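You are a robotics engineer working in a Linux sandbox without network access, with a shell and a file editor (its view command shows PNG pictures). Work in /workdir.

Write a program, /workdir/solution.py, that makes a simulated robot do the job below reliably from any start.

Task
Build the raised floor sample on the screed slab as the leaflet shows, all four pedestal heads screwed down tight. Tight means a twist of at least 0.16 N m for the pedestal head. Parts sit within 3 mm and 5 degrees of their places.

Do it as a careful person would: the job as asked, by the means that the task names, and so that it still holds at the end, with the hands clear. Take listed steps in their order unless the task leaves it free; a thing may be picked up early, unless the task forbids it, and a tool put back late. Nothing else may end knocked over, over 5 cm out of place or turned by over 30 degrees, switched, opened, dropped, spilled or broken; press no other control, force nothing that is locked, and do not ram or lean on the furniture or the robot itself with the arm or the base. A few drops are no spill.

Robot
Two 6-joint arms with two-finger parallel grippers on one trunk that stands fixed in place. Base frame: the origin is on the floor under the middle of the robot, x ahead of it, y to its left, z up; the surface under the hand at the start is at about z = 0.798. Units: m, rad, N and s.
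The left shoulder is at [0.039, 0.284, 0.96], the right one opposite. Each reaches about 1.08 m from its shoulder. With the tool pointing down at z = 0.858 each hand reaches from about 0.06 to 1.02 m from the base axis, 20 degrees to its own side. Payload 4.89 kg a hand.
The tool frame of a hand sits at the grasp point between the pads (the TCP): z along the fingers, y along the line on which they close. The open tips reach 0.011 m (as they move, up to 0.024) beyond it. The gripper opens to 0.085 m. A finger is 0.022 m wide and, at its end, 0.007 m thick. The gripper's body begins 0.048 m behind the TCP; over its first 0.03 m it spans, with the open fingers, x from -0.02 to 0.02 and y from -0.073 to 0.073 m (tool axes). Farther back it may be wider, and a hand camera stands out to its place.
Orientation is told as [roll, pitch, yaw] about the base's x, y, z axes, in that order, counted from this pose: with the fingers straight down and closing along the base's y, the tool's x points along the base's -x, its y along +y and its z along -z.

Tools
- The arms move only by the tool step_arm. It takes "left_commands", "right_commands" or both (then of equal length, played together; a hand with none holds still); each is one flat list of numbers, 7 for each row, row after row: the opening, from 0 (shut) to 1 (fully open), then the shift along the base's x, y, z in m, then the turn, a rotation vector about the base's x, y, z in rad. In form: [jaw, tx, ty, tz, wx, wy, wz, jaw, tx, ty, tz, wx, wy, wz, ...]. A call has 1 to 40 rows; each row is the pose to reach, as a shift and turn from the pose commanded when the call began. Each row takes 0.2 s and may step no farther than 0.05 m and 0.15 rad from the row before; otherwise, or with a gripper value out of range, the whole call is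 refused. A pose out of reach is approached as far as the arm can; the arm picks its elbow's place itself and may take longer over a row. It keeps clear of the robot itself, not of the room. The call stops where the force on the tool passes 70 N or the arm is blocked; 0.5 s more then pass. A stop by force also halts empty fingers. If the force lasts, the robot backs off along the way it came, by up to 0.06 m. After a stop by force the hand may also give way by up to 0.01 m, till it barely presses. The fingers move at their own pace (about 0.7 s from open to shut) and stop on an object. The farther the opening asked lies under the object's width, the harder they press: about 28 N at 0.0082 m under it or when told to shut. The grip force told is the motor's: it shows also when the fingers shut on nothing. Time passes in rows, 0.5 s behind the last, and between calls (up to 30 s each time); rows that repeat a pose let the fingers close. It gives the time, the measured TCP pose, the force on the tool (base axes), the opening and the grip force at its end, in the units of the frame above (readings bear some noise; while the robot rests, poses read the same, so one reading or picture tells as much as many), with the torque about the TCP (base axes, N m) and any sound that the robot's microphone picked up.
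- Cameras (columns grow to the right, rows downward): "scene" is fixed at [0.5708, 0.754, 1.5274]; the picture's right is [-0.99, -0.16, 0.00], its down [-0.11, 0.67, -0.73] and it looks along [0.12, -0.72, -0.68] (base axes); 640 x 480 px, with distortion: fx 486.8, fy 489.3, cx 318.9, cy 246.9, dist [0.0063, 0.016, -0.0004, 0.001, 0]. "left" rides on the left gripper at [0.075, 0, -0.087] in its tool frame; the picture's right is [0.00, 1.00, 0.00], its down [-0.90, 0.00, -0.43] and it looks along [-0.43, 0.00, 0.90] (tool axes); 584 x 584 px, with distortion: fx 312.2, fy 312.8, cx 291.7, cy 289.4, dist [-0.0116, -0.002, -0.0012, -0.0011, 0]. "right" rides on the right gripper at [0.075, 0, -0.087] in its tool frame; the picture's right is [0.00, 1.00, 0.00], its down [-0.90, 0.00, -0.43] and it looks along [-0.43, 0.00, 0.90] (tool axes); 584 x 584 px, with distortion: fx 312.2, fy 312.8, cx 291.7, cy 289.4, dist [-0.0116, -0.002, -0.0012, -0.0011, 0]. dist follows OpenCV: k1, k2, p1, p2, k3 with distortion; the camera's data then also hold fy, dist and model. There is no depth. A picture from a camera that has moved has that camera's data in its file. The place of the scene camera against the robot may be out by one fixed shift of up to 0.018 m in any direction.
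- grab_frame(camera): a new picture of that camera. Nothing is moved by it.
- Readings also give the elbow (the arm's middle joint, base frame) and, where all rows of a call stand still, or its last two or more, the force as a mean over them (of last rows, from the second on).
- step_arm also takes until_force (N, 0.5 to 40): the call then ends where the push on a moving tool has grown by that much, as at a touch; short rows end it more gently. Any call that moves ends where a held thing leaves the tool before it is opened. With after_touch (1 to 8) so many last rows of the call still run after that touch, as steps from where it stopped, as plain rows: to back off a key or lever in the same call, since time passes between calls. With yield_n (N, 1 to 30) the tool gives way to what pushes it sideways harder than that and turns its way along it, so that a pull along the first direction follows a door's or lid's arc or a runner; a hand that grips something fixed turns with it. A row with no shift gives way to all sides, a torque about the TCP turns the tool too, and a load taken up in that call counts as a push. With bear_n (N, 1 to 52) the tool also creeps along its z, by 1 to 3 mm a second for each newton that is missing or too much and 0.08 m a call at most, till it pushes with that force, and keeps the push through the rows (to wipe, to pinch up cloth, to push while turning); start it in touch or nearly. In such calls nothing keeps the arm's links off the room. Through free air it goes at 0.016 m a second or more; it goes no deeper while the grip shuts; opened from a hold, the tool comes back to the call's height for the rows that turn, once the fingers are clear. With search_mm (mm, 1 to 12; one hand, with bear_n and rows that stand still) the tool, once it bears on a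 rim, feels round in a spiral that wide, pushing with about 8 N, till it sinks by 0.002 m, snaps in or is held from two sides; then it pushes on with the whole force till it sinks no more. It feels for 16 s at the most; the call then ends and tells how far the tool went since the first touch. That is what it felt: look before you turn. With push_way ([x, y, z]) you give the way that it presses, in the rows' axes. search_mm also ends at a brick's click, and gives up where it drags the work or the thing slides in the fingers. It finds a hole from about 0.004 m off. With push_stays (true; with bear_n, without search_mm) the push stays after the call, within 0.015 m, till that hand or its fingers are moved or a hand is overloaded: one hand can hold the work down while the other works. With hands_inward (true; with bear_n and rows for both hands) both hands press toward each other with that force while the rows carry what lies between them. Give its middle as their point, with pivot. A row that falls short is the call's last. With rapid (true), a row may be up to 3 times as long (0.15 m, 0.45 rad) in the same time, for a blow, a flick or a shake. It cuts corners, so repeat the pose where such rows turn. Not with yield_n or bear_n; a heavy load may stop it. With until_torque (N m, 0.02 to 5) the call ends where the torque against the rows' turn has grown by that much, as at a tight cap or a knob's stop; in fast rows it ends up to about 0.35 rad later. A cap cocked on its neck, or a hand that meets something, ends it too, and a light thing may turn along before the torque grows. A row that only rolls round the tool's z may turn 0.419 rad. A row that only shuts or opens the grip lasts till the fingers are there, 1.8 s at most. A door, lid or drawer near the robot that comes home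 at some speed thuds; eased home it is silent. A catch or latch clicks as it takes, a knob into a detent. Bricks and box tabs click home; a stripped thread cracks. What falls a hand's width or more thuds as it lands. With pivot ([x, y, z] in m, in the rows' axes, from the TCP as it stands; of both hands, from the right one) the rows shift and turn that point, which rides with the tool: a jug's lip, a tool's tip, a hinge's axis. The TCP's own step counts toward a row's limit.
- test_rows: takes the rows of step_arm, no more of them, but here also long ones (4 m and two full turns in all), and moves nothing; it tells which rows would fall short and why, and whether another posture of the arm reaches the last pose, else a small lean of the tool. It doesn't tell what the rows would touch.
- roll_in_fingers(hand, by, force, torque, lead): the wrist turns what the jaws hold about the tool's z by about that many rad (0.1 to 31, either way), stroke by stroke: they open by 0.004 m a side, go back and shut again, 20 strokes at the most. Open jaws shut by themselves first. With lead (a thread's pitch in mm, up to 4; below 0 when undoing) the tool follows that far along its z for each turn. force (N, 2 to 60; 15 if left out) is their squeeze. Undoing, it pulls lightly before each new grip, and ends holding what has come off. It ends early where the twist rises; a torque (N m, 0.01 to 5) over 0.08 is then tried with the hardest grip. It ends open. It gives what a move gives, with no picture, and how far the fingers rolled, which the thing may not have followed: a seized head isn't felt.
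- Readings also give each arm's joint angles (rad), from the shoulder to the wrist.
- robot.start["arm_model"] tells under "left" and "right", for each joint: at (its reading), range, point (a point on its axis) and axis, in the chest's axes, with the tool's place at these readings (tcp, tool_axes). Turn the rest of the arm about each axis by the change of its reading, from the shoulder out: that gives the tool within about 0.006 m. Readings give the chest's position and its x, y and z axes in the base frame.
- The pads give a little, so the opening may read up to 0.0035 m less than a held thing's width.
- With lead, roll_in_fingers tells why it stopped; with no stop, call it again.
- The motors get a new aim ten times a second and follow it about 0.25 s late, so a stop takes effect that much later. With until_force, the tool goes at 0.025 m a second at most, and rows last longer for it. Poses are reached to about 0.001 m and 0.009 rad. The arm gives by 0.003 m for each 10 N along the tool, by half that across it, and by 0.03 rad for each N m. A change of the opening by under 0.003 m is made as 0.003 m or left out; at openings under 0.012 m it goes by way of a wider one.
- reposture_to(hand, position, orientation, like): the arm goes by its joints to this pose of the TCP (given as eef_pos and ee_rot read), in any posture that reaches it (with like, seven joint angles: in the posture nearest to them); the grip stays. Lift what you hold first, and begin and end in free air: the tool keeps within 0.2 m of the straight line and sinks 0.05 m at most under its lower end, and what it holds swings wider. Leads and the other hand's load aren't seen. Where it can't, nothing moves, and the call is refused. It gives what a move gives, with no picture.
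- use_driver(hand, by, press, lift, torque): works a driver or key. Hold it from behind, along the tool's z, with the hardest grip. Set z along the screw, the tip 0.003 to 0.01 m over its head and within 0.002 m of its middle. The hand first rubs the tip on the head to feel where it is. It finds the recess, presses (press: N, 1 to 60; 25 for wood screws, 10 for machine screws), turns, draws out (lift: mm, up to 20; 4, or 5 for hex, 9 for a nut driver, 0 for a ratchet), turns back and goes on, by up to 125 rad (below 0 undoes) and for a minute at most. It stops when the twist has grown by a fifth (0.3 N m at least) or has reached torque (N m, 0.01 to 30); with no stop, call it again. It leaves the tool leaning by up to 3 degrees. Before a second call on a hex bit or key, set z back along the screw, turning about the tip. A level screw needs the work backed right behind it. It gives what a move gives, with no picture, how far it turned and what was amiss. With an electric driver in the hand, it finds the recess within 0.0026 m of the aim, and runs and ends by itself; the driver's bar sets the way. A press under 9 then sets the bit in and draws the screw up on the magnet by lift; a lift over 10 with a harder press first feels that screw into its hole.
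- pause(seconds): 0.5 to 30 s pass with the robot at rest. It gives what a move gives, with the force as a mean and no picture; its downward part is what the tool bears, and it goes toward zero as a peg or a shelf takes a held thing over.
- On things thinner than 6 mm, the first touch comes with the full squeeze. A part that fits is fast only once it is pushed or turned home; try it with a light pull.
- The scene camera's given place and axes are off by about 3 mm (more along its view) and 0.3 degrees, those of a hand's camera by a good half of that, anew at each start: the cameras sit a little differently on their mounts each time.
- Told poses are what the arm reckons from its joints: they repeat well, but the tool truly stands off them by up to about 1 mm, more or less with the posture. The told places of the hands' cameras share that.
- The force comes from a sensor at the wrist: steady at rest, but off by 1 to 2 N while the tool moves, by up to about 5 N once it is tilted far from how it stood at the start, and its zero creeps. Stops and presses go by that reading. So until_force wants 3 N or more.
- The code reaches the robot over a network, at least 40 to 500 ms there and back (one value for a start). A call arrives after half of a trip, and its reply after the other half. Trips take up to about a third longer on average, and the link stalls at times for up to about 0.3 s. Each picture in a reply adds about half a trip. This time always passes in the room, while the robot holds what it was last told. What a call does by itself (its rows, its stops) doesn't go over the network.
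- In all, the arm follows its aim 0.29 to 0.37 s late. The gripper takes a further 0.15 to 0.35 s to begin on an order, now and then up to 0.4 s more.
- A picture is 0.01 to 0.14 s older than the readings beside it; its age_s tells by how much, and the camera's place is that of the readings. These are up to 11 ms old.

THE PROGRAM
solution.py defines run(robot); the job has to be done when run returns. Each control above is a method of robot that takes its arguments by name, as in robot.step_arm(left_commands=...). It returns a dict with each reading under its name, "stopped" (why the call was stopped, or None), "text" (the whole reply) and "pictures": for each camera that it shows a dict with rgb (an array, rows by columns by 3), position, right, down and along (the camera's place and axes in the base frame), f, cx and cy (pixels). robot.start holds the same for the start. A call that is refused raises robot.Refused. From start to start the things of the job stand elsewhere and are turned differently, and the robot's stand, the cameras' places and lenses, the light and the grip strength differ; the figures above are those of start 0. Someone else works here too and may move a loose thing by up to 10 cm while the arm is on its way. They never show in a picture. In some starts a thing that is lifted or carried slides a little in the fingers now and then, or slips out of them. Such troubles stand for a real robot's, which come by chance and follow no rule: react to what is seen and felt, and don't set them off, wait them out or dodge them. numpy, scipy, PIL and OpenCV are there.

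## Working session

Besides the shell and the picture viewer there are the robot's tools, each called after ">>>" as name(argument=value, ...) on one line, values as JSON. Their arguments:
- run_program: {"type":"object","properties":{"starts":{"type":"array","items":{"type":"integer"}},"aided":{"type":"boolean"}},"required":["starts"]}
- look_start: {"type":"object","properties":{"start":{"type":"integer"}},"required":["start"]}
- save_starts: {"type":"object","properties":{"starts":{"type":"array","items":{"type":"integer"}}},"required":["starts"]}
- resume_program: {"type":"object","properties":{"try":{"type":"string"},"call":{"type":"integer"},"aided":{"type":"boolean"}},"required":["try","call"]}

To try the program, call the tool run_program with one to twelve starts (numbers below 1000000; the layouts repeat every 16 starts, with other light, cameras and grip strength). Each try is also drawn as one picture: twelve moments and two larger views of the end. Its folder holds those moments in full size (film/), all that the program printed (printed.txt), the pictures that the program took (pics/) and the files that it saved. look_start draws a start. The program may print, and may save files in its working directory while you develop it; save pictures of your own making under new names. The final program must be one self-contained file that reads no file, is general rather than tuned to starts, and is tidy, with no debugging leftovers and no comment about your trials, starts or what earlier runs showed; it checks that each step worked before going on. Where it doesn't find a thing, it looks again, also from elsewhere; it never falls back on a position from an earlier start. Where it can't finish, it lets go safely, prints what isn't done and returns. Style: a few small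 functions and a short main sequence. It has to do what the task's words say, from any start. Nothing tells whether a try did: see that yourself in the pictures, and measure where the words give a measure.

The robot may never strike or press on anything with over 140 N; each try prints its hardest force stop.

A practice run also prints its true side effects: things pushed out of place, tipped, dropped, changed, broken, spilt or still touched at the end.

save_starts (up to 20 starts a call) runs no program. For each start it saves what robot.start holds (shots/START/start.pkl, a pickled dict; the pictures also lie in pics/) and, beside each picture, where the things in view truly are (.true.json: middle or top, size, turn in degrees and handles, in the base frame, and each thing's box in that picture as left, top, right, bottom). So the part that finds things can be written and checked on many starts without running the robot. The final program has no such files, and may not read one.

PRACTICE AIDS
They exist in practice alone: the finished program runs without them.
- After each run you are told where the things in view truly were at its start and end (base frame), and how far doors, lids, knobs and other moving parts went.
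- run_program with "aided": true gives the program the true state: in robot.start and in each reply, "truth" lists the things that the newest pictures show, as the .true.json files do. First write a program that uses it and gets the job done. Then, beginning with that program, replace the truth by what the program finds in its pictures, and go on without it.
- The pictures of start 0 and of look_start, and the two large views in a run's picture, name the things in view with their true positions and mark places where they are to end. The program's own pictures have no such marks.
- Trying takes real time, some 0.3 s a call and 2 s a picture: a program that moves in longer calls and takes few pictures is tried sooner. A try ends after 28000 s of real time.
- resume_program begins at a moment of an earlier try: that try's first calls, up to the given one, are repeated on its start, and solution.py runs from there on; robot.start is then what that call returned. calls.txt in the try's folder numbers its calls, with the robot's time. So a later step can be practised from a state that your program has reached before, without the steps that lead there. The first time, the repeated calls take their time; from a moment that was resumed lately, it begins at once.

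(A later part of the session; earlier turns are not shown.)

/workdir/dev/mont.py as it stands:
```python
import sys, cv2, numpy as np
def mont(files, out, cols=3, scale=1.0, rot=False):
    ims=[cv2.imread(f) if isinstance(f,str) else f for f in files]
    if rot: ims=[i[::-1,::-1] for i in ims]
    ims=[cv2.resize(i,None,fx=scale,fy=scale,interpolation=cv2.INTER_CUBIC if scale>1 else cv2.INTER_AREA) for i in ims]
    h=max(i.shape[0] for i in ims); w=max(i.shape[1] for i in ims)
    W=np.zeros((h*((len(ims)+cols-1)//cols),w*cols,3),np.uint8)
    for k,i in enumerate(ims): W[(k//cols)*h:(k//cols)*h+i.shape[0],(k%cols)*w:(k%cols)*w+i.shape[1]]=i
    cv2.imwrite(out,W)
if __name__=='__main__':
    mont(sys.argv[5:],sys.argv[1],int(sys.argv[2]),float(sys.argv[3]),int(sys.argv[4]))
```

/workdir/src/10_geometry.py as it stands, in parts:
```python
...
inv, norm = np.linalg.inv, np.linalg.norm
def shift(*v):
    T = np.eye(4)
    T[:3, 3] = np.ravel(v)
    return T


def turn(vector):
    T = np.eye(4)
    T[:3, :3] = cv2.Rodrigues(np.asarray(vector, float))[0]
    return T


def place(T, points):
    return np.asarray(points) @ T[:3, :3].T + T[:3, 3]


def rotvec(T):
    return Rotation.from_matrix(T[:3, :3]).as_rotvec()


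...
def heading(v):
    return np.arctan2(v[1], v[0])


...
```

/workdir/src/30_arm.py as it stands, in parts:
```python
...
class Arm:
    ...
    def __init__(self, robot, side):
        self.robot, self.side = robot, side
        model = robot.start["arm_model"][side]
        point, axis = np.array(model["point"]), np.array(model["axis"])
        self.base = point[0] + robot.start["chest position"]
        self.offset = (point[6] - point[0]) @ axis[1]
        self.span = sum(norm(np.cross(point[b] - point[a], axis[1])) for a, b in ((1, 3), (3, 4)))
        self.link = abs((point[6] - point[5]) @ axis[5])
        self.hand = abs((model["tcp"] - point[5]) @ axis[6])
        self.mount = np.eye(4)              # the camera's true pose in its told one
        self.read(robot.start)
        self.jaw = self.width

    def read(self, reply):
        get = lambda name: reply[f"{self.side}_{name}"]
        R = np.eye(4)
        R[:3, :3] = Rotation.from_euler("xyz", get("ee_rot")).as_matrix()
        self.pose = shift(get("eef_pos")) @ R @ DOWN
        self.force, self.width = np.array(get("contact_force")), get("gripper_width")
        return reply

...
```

View /workdir/my/a.png

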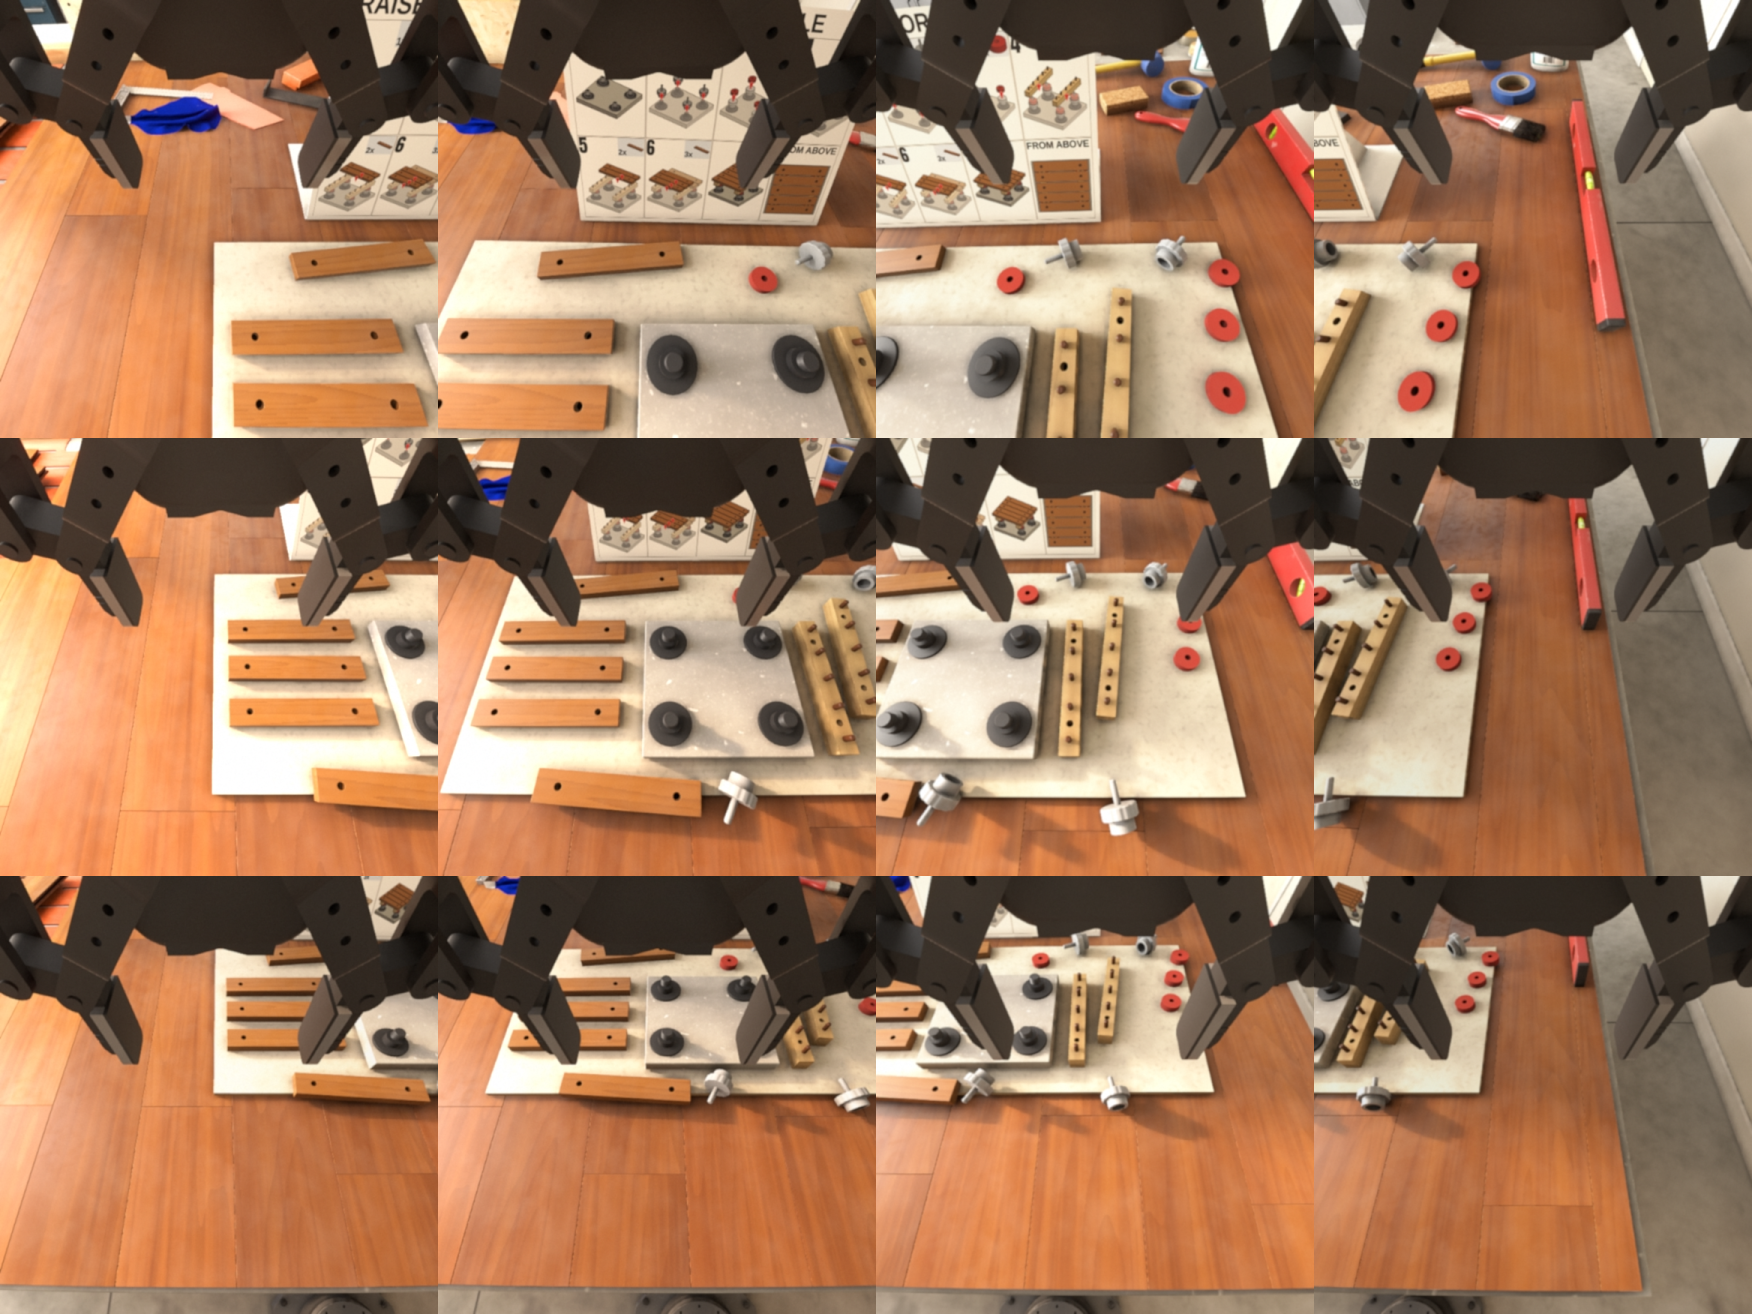

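```bash
cd /workdir; cat > src/00_head.py <<'E'
"""Builds the raised floor sample: heads, pads, battens, then floorboards.

Every part is known by its shape. The hand cameras find the parts and measure them by fitting
those shapes to the edges in their pictures, also while a part is held. A part that can't go
to its place as it lies is first put down again on free table, in a better pose.
"""
from functools import lru_cache
from itertools import combinations, product

import cv2
import numpy as np
from scipy.spatial.transform import Rotation

TABLE_Z = 0.798
MAT_THICKNESS = 0.009
OPEN = 0.085
CAMERA = np.array([0.075, 0.0, -0.087])     # in the tool frame
TRAVEL_Z = 1.0


E
cat > src/15_shapes.py <<'E'
# ---------------------------------------------------------------- shapes

def box(x, y, z):
    """A block between these limits (mm); a single number stands for minus to plus."""
    lo, hi = np.array([(-v, v) if np.isscalar(v) else sorted(v) for v in (x, y, z)]).T / 1000
    return "box", (lo + hi) / 2, (hi - lo) / 2


def rod(radius, z0, z1, x=0, y=0, form="rod"):
    """An upright cylinder (mm)."""
    return form, np.array([x, y, (z0 + z1) / 2]) / 1000, np.array([radius, radius, (z1 - z0) / 2]) / 1000


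def hole(radius, z0, z1, x=0):
    return rod(radius, z0, z1, x, form="hole")


class Shape:
    """A body of blocks and cylinders."""

    def __init__(self, solids, spacing=0.004):
        self.solids, self.spacing = solids, spacing
        full = [s for s in solids if s[0] != "hole"]
        self.round = np.array([s[0] == "rod" for s in full])
        self.centres, self.halves = (np.array([s[k] for s in full]) for k in (1, 2))
        self.lo, self.hi = (self.centres - self.halves).min(0), (self.centres + self.halves).max(0)
        self.middle, self.radius = (self.lo + self.hi) / 2, norm(self.hi - self.lo) / 2
        self.points, self.tangents = (np.vstack(v) for v in zip(*(e for s in solids for e in self.edges(*s))))

    def edges(self, form, centre, half):
        if form == "box":
            for axis, a, b in product(range(3), (-1, 1), (-1, 1)):
                n = int(2 * half[axis] / self.spacing) + 1
                corner = np.c_[(np.arange(n) + 0.5) / n * 2 - 1, np.full(n, a), np.full(n, b)]
                yield centre + np.roll(corner, axis, 1) * half, np.tile(np.eye(3)[axis], (n, 1))
        else:
            a = np.linspace(0, 2 * np.pi, int(10 + 6 * half[0] / self.spacing), endpoint=False)
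            for end in (-1, 1):
                yield centre + np.c_[np.cos(a), np.sin(a), 0 * a + end] * half, np.c_[-np.sin(a), np.cos(a), 0 * a]

    def outline(self, eye):
        """Points and directions of the edges that show from there."""
        points, tangents = [self.points], [self.tangents]
        for centre, half in zip(self.centres[self.round], self.halves[self.round]):
            sight = eye - centre
            n = int(half[2] / 0.0015) + 1
            along = ((np.arange(n) + 0.5) / n * 2 - 1)[:, None] * Z
            for side in (-1, 1):
                a = heading(sight) + side * np.arccos(min(1, half[0] / (norm(sight[:2]) + 1e-9)))
                points.append(centre + (along + [np.cos(a), np.sin(a), 0]) * half)
                tangents.append(np.tile(Z, (n, 1)))
        points, tangents = np.vstack(points), np.vstack(tangents)
        shows = ~self.hides(points, eye, -0.0001)
        return points[shows], tangents[shows]

    def hides(self, points, eye, margin):
        """Which points lie behind the body, grown by a margin."""
        start, half = points[:, None] - self.centres, self.halves + margin
        way = (eye - points)[:, None] + 1e-9
        a, b = (-half - start) / way, (half - start) / way
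        enter, leave = np.minimum(a, b).max(2), np.maximum(a, b).min(2)
        s, w = start[..., :2], way[..., :2]
        ww, sw = (w * w).sum(2), (s * w).sum(2)
        root = np.sqrt(np.maximum(sw * sw - ww * ((s * s).sum(2) - half[:, 0] ** 2), 0))
        enter = np.where(self.round, np.maximum(enter, (-sw - root) / ww), enter)
        leave = np.where(self.round, np.minimum(leave, (-sw + root) / ww), leave)
        return (np.minimum(leave, 1) > np.maximum(enter, 0)).any(1)

    def distance(self, points):
        d = np.abs(points[:, None] - self.centres)
        d[:, self.round, 0], d[:, self.round, 1] = norm(d[:, self.round, :2], axis=2), 0
        d -= self.halves
        return (norm(np.maximum(d, 0), axis=2) + np.minimum(d.max(2), 0)).min(1)


STUDS = [(x, y) for x in (63, -63) for y in (75, -75)]      # mm from the slab's middle
PEG_PITCH = 42
SHAPES = {
    "slab": Shape([box(106, 112, (0, 20.5))]
                  + [rod(r, z0, z1, x, y) for x, y in STUDS
                     for r, z0, z1 in ((30, 20.5, 25), (15, 25, 37.5), (8.8, 37.5, 49.5))], 0.006),
    "head": Shape([rod(15.3, 0, 13), rod(21.4, 13, 25.7), rod(3.9, 25.7, 53), hole(10, 0, 13)], 0.003),
    "pad": Shape([rod(19, 0, 12), hole(4.6, 0, 12)], 0.003),
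    "batten": Shape([box(103, 13, (0, 24))] + [rod(3.9, 24, 38, k * PEG_PITCH) for k in range(-2, 3)]
                    + [hole(4.6, 0, 24, x) for x in (-63, 63)], 0.005),
    "board": Shape([box(105, 19.5, (0, 15))] + [hole(4.6, 0, 15, x) for x in (-75, 75)], 0.005),
    "mat": Shape([box(200, 385, (-1000 * MAT_THICKNESS, 0))], 0.02),
}


def tip_reach(opening):
    """How far the finger tips stand beyond the TCP."""
    return np.sqrt(0.0575 ** 2 - (opening / 2 - 0.0055) ** 2) - 0.033


@lru_cache(None)
def gripper(opening_mm):
    """The hand in its tool frame."""
    y, tip = opening_mm / 2, 1000 * tip_reach(opening_mm / 1000)
    finger = [(11, (y, y + 7.5), (tip - 14, tip)),
              (11, (y, y + 14), (tip - 38, tip - 14)),
              (14, (y + 2, y + 22), (tip - 50, tip - 32)),
              (20, (y - 3, y + 33), (tip - 62, tip - 40)),
              (20, (0, max(y + 33, 68)), (-105, tip - 62))]
    return Shape([box(x, (s * y0, s * y1), z) for x, (y0, y1), z in finger for s in (-1, 1)]
                 + [rod(42, -190, -72)], 0.007)


class Thing:
    """A shape at a pose in the base frame."""

    def __init__(self, kind, pose, shape=None):
        self.kind, self.pose, self.shape = kind, pose, shape or SHAPES[kind]

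    @property
    def middle(self):
        return place(self.pose, self.shape.middle)

    @property
    def axis(self):
        return self.pose[:3, 2]

    def distance(self, points):
        return self.shape.distance(place(inv(self.pose), np.atleast_2d(points)))

    def hides(self, points, eye, margin=0.0015):
        T = inv(self.pose)
        return self.shape.hides(place(T, points), place(T, eye), margin)


E
cat > src/20_vision.py <<'E'
# ---------------------------------------------------------------- measuring in pictures

def sample(image, uv):
    uv = np.asarray(uv, np.float32)
    flat = uv.reshape(-1, uv.shape[-2], 2)
    out = cv2.remap(image, flat, None, cv2.INTER_LINEAR, borderMode=cv2.BORDER_REPLICATE)
    return out.reshape(uv.shape[:-1] + image.shape[2:])


def blur(image, sigma):
    return cv2.GaussianBlur(image, (0, 0), sigma)


class View:
    """A picture of a hand camera, freed of its distortion."""

    def __init__(self, picture, arm):
        self.arm, self.tool = arm, arm.pose
        self.hand = Thing("hand", arm.pose, gripper(round(1000 * arm.width)))
        K = np.array([[picture["f"], 0, picture["cx"]], [0, picture["fy"], picture["cy"]], [0, 0, 1]])
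        self.focal, self.centre = np.diag(K)[:2], K[:2, 2]
        self.size = np.array(picture["rgb"].shape[1::-1])
        grid = cv2.initUndistortRectifyMap(K, np.array(picture["dist"], float), None, K,
                                           tuple(map(int, self.size)), cv2.CV_32FC1)
        self.image = blur(cv2.remap(picture["rgb"].astype(np.float32), *grid, cv2.INTER_CUBIC,
                                    borderMode=cv2.BORDER_REPLICATE), 0.8)
        self.told = shift(picture["position"])
        self.told[:3, :3] = Rotation.from_matrix(
            np.column_stack([picture["right"], picture["down"], picture["along"]])).as_matrix()
        gx, gy = (cv2.Sobel(self.image, -1, *d, scale=1 / 8) for d in ((1, 0), (0, 1)))
        xx, yy, xy = ((a * b).sum(2) for a, b in ((gx, gx), (gy, gy), (gx, gy)))
        floor = max(3.0, 2.2 * np.sqrt(np.median(xx + yy)))
        # the direction of the edge at each pixel, as the doubled angle, with a strength up to 1
        self.grain = np.dstack([xx - yy, 2 * xy]) / (xx + yy + floor ** 2)[..., None]
        self.floor = floor

    @property
    def pose(self):
        return self.told @ self.arm.mount

    @property
    def eye(self):
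        return self.pose[:3, 3]

    def project(self, points):
        c = place(inv(self.pose), points)
        return c[..., :2] / np.maximum(c[..., 2:], 1e-3) * self.focal + self.centre

    def inside(self, uv):
        return ((uv > 4) & (uv < self.size - 5)).all(-1)

    def sees(self, points, others=()):
        shows = self.inside(self.project(points))
        for thing in (self.hand, *others):
            if shows.any():
                shows[shows] = ~thing.hides(points[shows], self.eye)
        return shows

    def at_height(self, point, z):
        """Where the line of sight through a point meets a level."""
        return self.eye + (point - self.eye) * (z - self.eye[2]) / (point[2] - self.eye[2])

    def trace(self, points, tangents):
        """The pixels of edge points, and the edges' normals in the picture."""
        uv = self.project(points)
        t = self.project(points + 1e-4 * tangents) - uv
        return uv, t[:, ::-1] * [-1, 1] / (norm(t, axis=1, keepdims=True) + 1e-12)

    def outline(self, thing, others=()):
        """The edges of a thing that show here, in the thing's own frame."""
        if not self.inside(self.project(place(thing.pose, thing.shape.points[::5]))).any():
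            return np.zeros((0, 3)), np.zeros((0, 3))
        points, tangents = thing.shape.outline(place(inv(thing.pose), self.eye))
        sight = (self.eye - thing.middle) / norm(self.eye - thing.middle)
        near = [o for o in others if o is not thing
                and norm(np.cross(o.middle - thing.middle, sight)) < o.shape.radius + thing.shape.radius]
        shows = self.sees(place(thing.pose, points), near)
        return points[shows], tangents[shows]

    def match(self, pose, outline, reach):
        """For each edge point: its place, its pull on the picture, and the way to the edge seen."""
        points = place(pose, outline[0])
        uv, normal = self.trace(points, outline[1] @ pose[:3, :3].T)
        steps = np.arange(-reach - 1, reach + 1.1, 0.5)
        line, side = uv[:, None] + steps[:, None] * normal[:, None], normal[:, None, ::-1] * [-1, 1]
        colour = sum(sample(self.image, line + k * side) for k in (-1, 0, 1)) / 3
        slope = norm(colour[:, 2:] - colour[:, :-2], axis=2)
        before, here, after = slope[:, :-2], slope[:, 1:-1], slope[:, 2:]
        steps = steps[2:-2]
        merit = np.sqrt(here) * (here >= before) * (here >= after) * np.exp(-(steps / reach) ** 2)
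        i, k = np.arange(len(uv)), merit.argmax(1)
        before, here, after = before[i, k], here[i, k], after[i, k]
        miss = steps[k] + 0.25 * (before - after) / np.minimum(before - 2 * here + after, -1e-6)
        weight = (merit[i, k] > 0) * here ** 2 / (here ** 2 + 4 * self.floor ** 2)
        pull = np.column_stack([((self.project(points + 1e-4 * e) - uv) * normal).sum(1) for e in (X, Y, Z)]) / 1e-4
        miss = np.clip(miss, -reach, reach)
        return points, pull, miss, weight / (1 + (miss / (0.2 * reach + 0.15)) ** 2)

    def agreement(self, pose, outline):
        """For each edge point, how well the picture shows an edge of that direction there."""
        uv, normal = self.trace(place(pose, outline[0]), outline[1] @ pose[:3, :3].T)
        return (sample(self.grain, uv) * doubled(normal)).sum(1)


def doubled(normal):
    x, y = normal.T
    return np.c_[x * x - y * y, 2 * x * y]


def support(thing, views, others=()):
    """How well the pictures bear a thing out (up to 1), and on how many edge points."""
    marks = [v.agreement(thing.pose, o) for v in views for o in [v.outline(thing, others)] if len(o[0])]
    marks = np.concatenate(marks + [[]])
    return (marks.mean() if len(marks) else 0.0), len(marks)


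def fit(thing, views, others=(), reaches=(6, 4, 3, 2, 2), trust=(0.01, 0.01, 0.01, 0.3, 0.3, 0.3), axes=np.eye(3)):
    """Moves a thing till its edges lie on those in the pictures, and gives its support.

    trust says how far it may be off, in shifts along and turns about the axes."""
    frame = np.kron(np.eye(2), axes)
    stiffness, moved = frame @ np.diag(np.array(trust, float) ** -2) @ frame.T, np.zeros(6)
    for round_, reach in enumerate(reaches):
        if round_ % 3 == 0:
            outlines = [(v, o) for v in views for o in [v.outline(thing, others)] if len(o[0])]
        if not outlines:
            return 0.0
        points, pull, miss, weight = (np.concatenate(c) for c in
                                      zip(*(v.match(thing.pose, o, reach) for v, o in outlines)))
        J = np.c_[pull, np.cross(points - thing.middle, pull)]
        step = np.linalg.solve(J.T * weight @ J + stiffness, J.T * weight @ miss - stiffness @ moved)
        moved += step
        thing.pose = shift(thing.middle + step[:3]) @ turn(step[3:]) @ shift(-thing.middle) @ thing.pose
    return support(thing, views, others)[0]


def calibrate(slab, views, arms):
    """Finds how the cameras truly sit on the hands, from many views of the slab."""
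    stiffness = np.diag(np.array([1.0] * 6 + ([0.0004] * 3 + [0.0008] * 3) * len(arms)) ** -2)
    moved = np.zeros(len(stiffness))
    for reach in (8, 6, 5, 4, 3, 3, 2, 2, 2):
        H, g = stiffness.copy(), -stiffness @ moved
        for view in views:
            outline = view.outline(slab)
            if len(outline[0]):
                points, pull, miss, weight = view.match(slab.pose, outline, reach)
                J, k, R = np.zeros((len(miss), len(moved))), 6 + 6 * arms.index(view.arm), view.pose[:3, :3]
                J[:, :6] = np.c_[pull, np.cross(points - slab.middle, pull)]
                J[:, k:k + 6] = -np.c_[pull @ R, np.cross(points - view.eye, pull) @ R]
                H, g = H + J.T * weight @ J, g + J.T * weight @ miss
        step = np.linalg.solve(H, g)
        moved += step
        slab.pose = shift(slab.middle + step[:3]) @ turn(step[3:6]) @ shift(-slab.middle) @ slab.pose
        for arm, s in zip(arms, step[6:].reshape(-1, 6)):
            arm.mount = arm.mount @ shift(s[:3]) @ turn(s[3:])


E
cat > dev/load.py <<'E'
import sys,glob,pickle,json,time,re
sys.path.insert(0,'/workdir/dev')
from mont import mont
for f in sorted(glob.glob('/workdir/src/*.py')): exec(compile(open(f).read(),f,'exec'))
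class FakeArm:
    def __init__(s,side): s.side=side; s.mount=np.eye(4)
def load(run):
    d=pickle.load(open(run+'/data.pkl','rb')); arms={s:FakeArm(s) for s in('left','right')}; vs=[]
    for x in d:
        a=arms[x['side']];a.pose=x['tool'];a.width=x['width'];v=View(x['pic'],a);v.tag=x['tag'];vs.append(v)
    n=int(run.split('start')[1]);tr=json.load(open(f'/workdir/shots/{n%16}/pics/000_scene.true.json'))['things']
    return vs,list(arms.values()),tr
def draw(v,things,scale=1,col=(0,255,0)):
    im=cv2.resize(np.clip(v.image,0,255).astype(np.uint8)[...,::-1],None,fx=scale,fy=scale,interpolation=cv2.INTER_CUBIC)
    for t in things:
        P=t.shape.points if t.kind=='hand' else v.outline(t,things)[0]
        if len(P):
            for p in v.project(place(t.pose,P)):
                if abs(p).max()<2000: cv2.circle(im,(int((p[0]+.5)*scale),int((p[1]+.5)*scale)),1,col if t.kind!='hand' else (255,255,0),-1)
    return im
RUNS=sorted(glob.glob('/workdir/runs/00[67]_*'),key=lambda r:int(r.split('start')[1])%16)
E
cat > dev/t1.py <<'E'
exec(open('dev/load.py').read())
for run in RUNS:
    vs,arms,tr=load(run);c=[t for t in tr if 'slab' in t['name']][0]['centre']
    slab=Thing('slab',shift(c[0],c[1],.807));t0=time.time()
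    calibrate(slab,vs,arms)
    mat=Thing('mat',slab.pose@shift(.04,0,0)); sm=fit(mat,vs,[slab],(10,8,6,4,3,2))
    per=[]
    for v in vs:
        if v.tag=='cal':
            s=Thing('slab',slab.pose);fit(s,[v],reaches=(3,2,2));per.append(s.middle-slab.middle)
    print(run[-7:],(1000*(slab.pose[:3,3]-[c[0],c[1],.807])).round(1),(1000*rotvec(slab.pose)).round(1),[np.r_[1000*a.mount[:3,3],1000*rotvec(a.mount)].round(1) for a in arms],round(support(slab,vs)[0],2),(1000*np.std(per,0)).round(2),'mat',round(sm,2),(1000*(mat.middle-slab.middle)).round(1),round(time.time()-t0,1))
v=[v for v in vs if v.tag=='cal']
mont([draw(v[1],[slab,mat,v[1].hand],1.5),draw(vs[1],[slab,mat,vs[1].hand],1.5)],'my/a.png',2,1,True)
E
python3 dev/t1.py
```

```text
start16 [ 0.4 -0.4 -0.1] [3.  0.6 0.8] [array([ 0.4, -0.5,  4.3,  1.1,  3.7,  3. ]), array([ 0.1,  1.2, -0.3, -0.4, -2. ,  0.3])] 0.64 [0.16 0.17 0.23] mat 0.52 [ 42.8   4.6 -35.2] 1.2
start17 [ 1.   0.1 -0.1] [ 3.  -1.1  0.4] [array([ 0.7, -1.4, -2.5,  0.7,  1.1, -2.4]), array([ 1.7,  0.3,  0.6,  1.4,  1. , -0.6])] 0.65 [0.27 0.18 0.23] mat 0.5 [ 48.1   3.9 -35.5] 1.2
start18 [-0.5  0.9 -1. ] [4.2 1.9 0.7] [array([ 0.1, -0.3, -0.5,  0.7,  1.7,  1.9]), array([ 0.7, -1.1,  1.3,  0.3, -0.4, -1.7])] 0.65 [0.13 0.19 0.18] mat 0.48 [ 43.   -3.8 -35.1] 1.2
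start19 [ 0.5  0.9 -0.9] [ 3.9  0.1 -0. ] [array([1.7, 1.2, 1.9, 1. , 0.1, 4.7]), array([-0.8,  0.8,  1. , -0.4, -2.9, -1.6])] 0.66 [0.12 0.17 0.2 ] mat 0.55 [ 46.3   4.3 -37. ] 1.1
_start4 [-0.  -1.1 -0.2] [1.4 1.  0.3] [array([-0.9,  0.2,  3.4, -0.5,  2.5, -1.7]), array([ 0. ,  0.7,  0.1,  1. , -1.2, -2.4])] 0.64 [0.36 0.16 0.2 ] mat 0.47 [ 40.4   5.  -35.6] 1.1
start21 [-1.2  0.   0.2] [-0.9  0.2 -0.4] [array([-1.4, -0.1, -0.5, -1.4,  2.2, -1.8]), array([ 0.6, -1.6, -2. ,  2.9, -2.3, -1.2])] 0.63 [0.18 0.36 0.17] mat 0.45 [ 45.    4.9 -37.4] 1.0
start22 [-0.5 -0.4  0. ] [ 3.1 -0.7 -0.2] [array([ 0.8, -1.5, -0.7,  3.3,  1.7,  1.3]), array([ 1.5,  0.2,  2.7,  0.4,  1.5, -0.4])] 0.65 [0.32 0.2  0.17] mat 0.65 [ 49.3  -3.2 -31.5] 1.1
_start7 [ 0.1 -0.8  0.7] [ 4.8 -0.9 -0. ] [array([ 2.2,  0.7, -0.6,  0.7,  5. , -0.8]), array([-0.1,  1.3, -0.1,  0.2, -2.9, -1. ])] 0.65 [0.14 0.08 0.25] mat 0.5 [ 43.7  -3.5 -35.4] 1.2
start24 [0.3 0.3 0.3] [ 2.1 -0.2 -0.2] [array([-1.1,  0.5, -1.1, -1.4, -1. ,  1.4]), array([ 0.6, -0.9,  0.2,  0.7, -0.7, -1.3])] 0.65 [0.28 0.14 0.25] mat 0.42 [ 40.4   5.1 -39.1] 1.0
start25 [ 0.8 -1.2 -1.7] [ 3.6 -0.6 -0.1] [array([ 0.3,  0.1, -0.4, -1.9, -0.6,  3. ]), array([ 1.5, -1.7, -0.9,  1.7,  1.5, -1.4])] 0.61 [0.32 0.33 0.31] mat 0.41 [ 43.    4.2 -33.6] 1.1
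start26 [-0.8 -0.2  0.7] [ 2.6 -2.4 -0.8] [array([ 1.6, -1.1, -0.4,  1.2,  2.7, -1.2]), array([ 0.7, -0.7, -0.5,  2.1, -1. , -1.9])] 0.65 [0.21 0.13 0.22] mat 0.34 [ 43.   -1.4 -34. ] 1.1
start11 [-0.8 -0.2 -1.7] [ 4.8  0.8 -0.2] [array([ 0.6,  0.9, -4.3,  2.4,  1.8,  1.8]), array([-0.3, -1.1,  1.8, -0.4,  0.3, -0.8])] 0.63 [0.23 0.21 0.31] mat 0.49 [ 40.5   3.7 -33.8] 1.2
start28 [-0.5  0.6 -0.2] [ 4.6 -2.5 -0.8] [array([ 0.2, -0.1,  2.5,  0.9,  0.7, -1. ]), array([-1.7, -0.1, -0.9, -0. , -2.4,  0.1])] 0.63 [0.17 0.18 0.18] mat 0.47 [ 44.4   4.4 -35.3] 1.1
start29 [ 0.2 -0.5 -0.5] [ 3.2 -0.  -0.1] [array([-0.5, -0.7, -0.6,  2.4, -0.2,  3.1]), array([-0.3,  2.2,  1.3, -0.8, -0.7, -3.1])] 0.64 [0.13 0.22 0.17] mat 0.49 [ 44.9   3.8 -33.4] 1.2
start30 [ 0.1 -0.5 -1.2] [ 2.2 -1.7 -0.9] [array([-0.4, -0.1,  2.8, -0.4, -0.2, -0.5]), array([-0.6,  1.9, -0.2, -2.9, -0.6,  1.2])] 0.62 [0.23 0.29 0.27] mat 0.48 [ 40.8  -4.2 -34.4] 1.1
start31 [-0.7  1.  -0.8] [ 6.   0.3 -0. ] [array([-0.3,  1.6,  0.3, -0.7, -0.2,  2.3]), array([ 0.5,  0.1,  1. , -1.8, -3.6,  3.9])] 0.65 [0.15 0.12 0.13] mat 0.51 [ 44.5   5.  -36.8] 1.1
```

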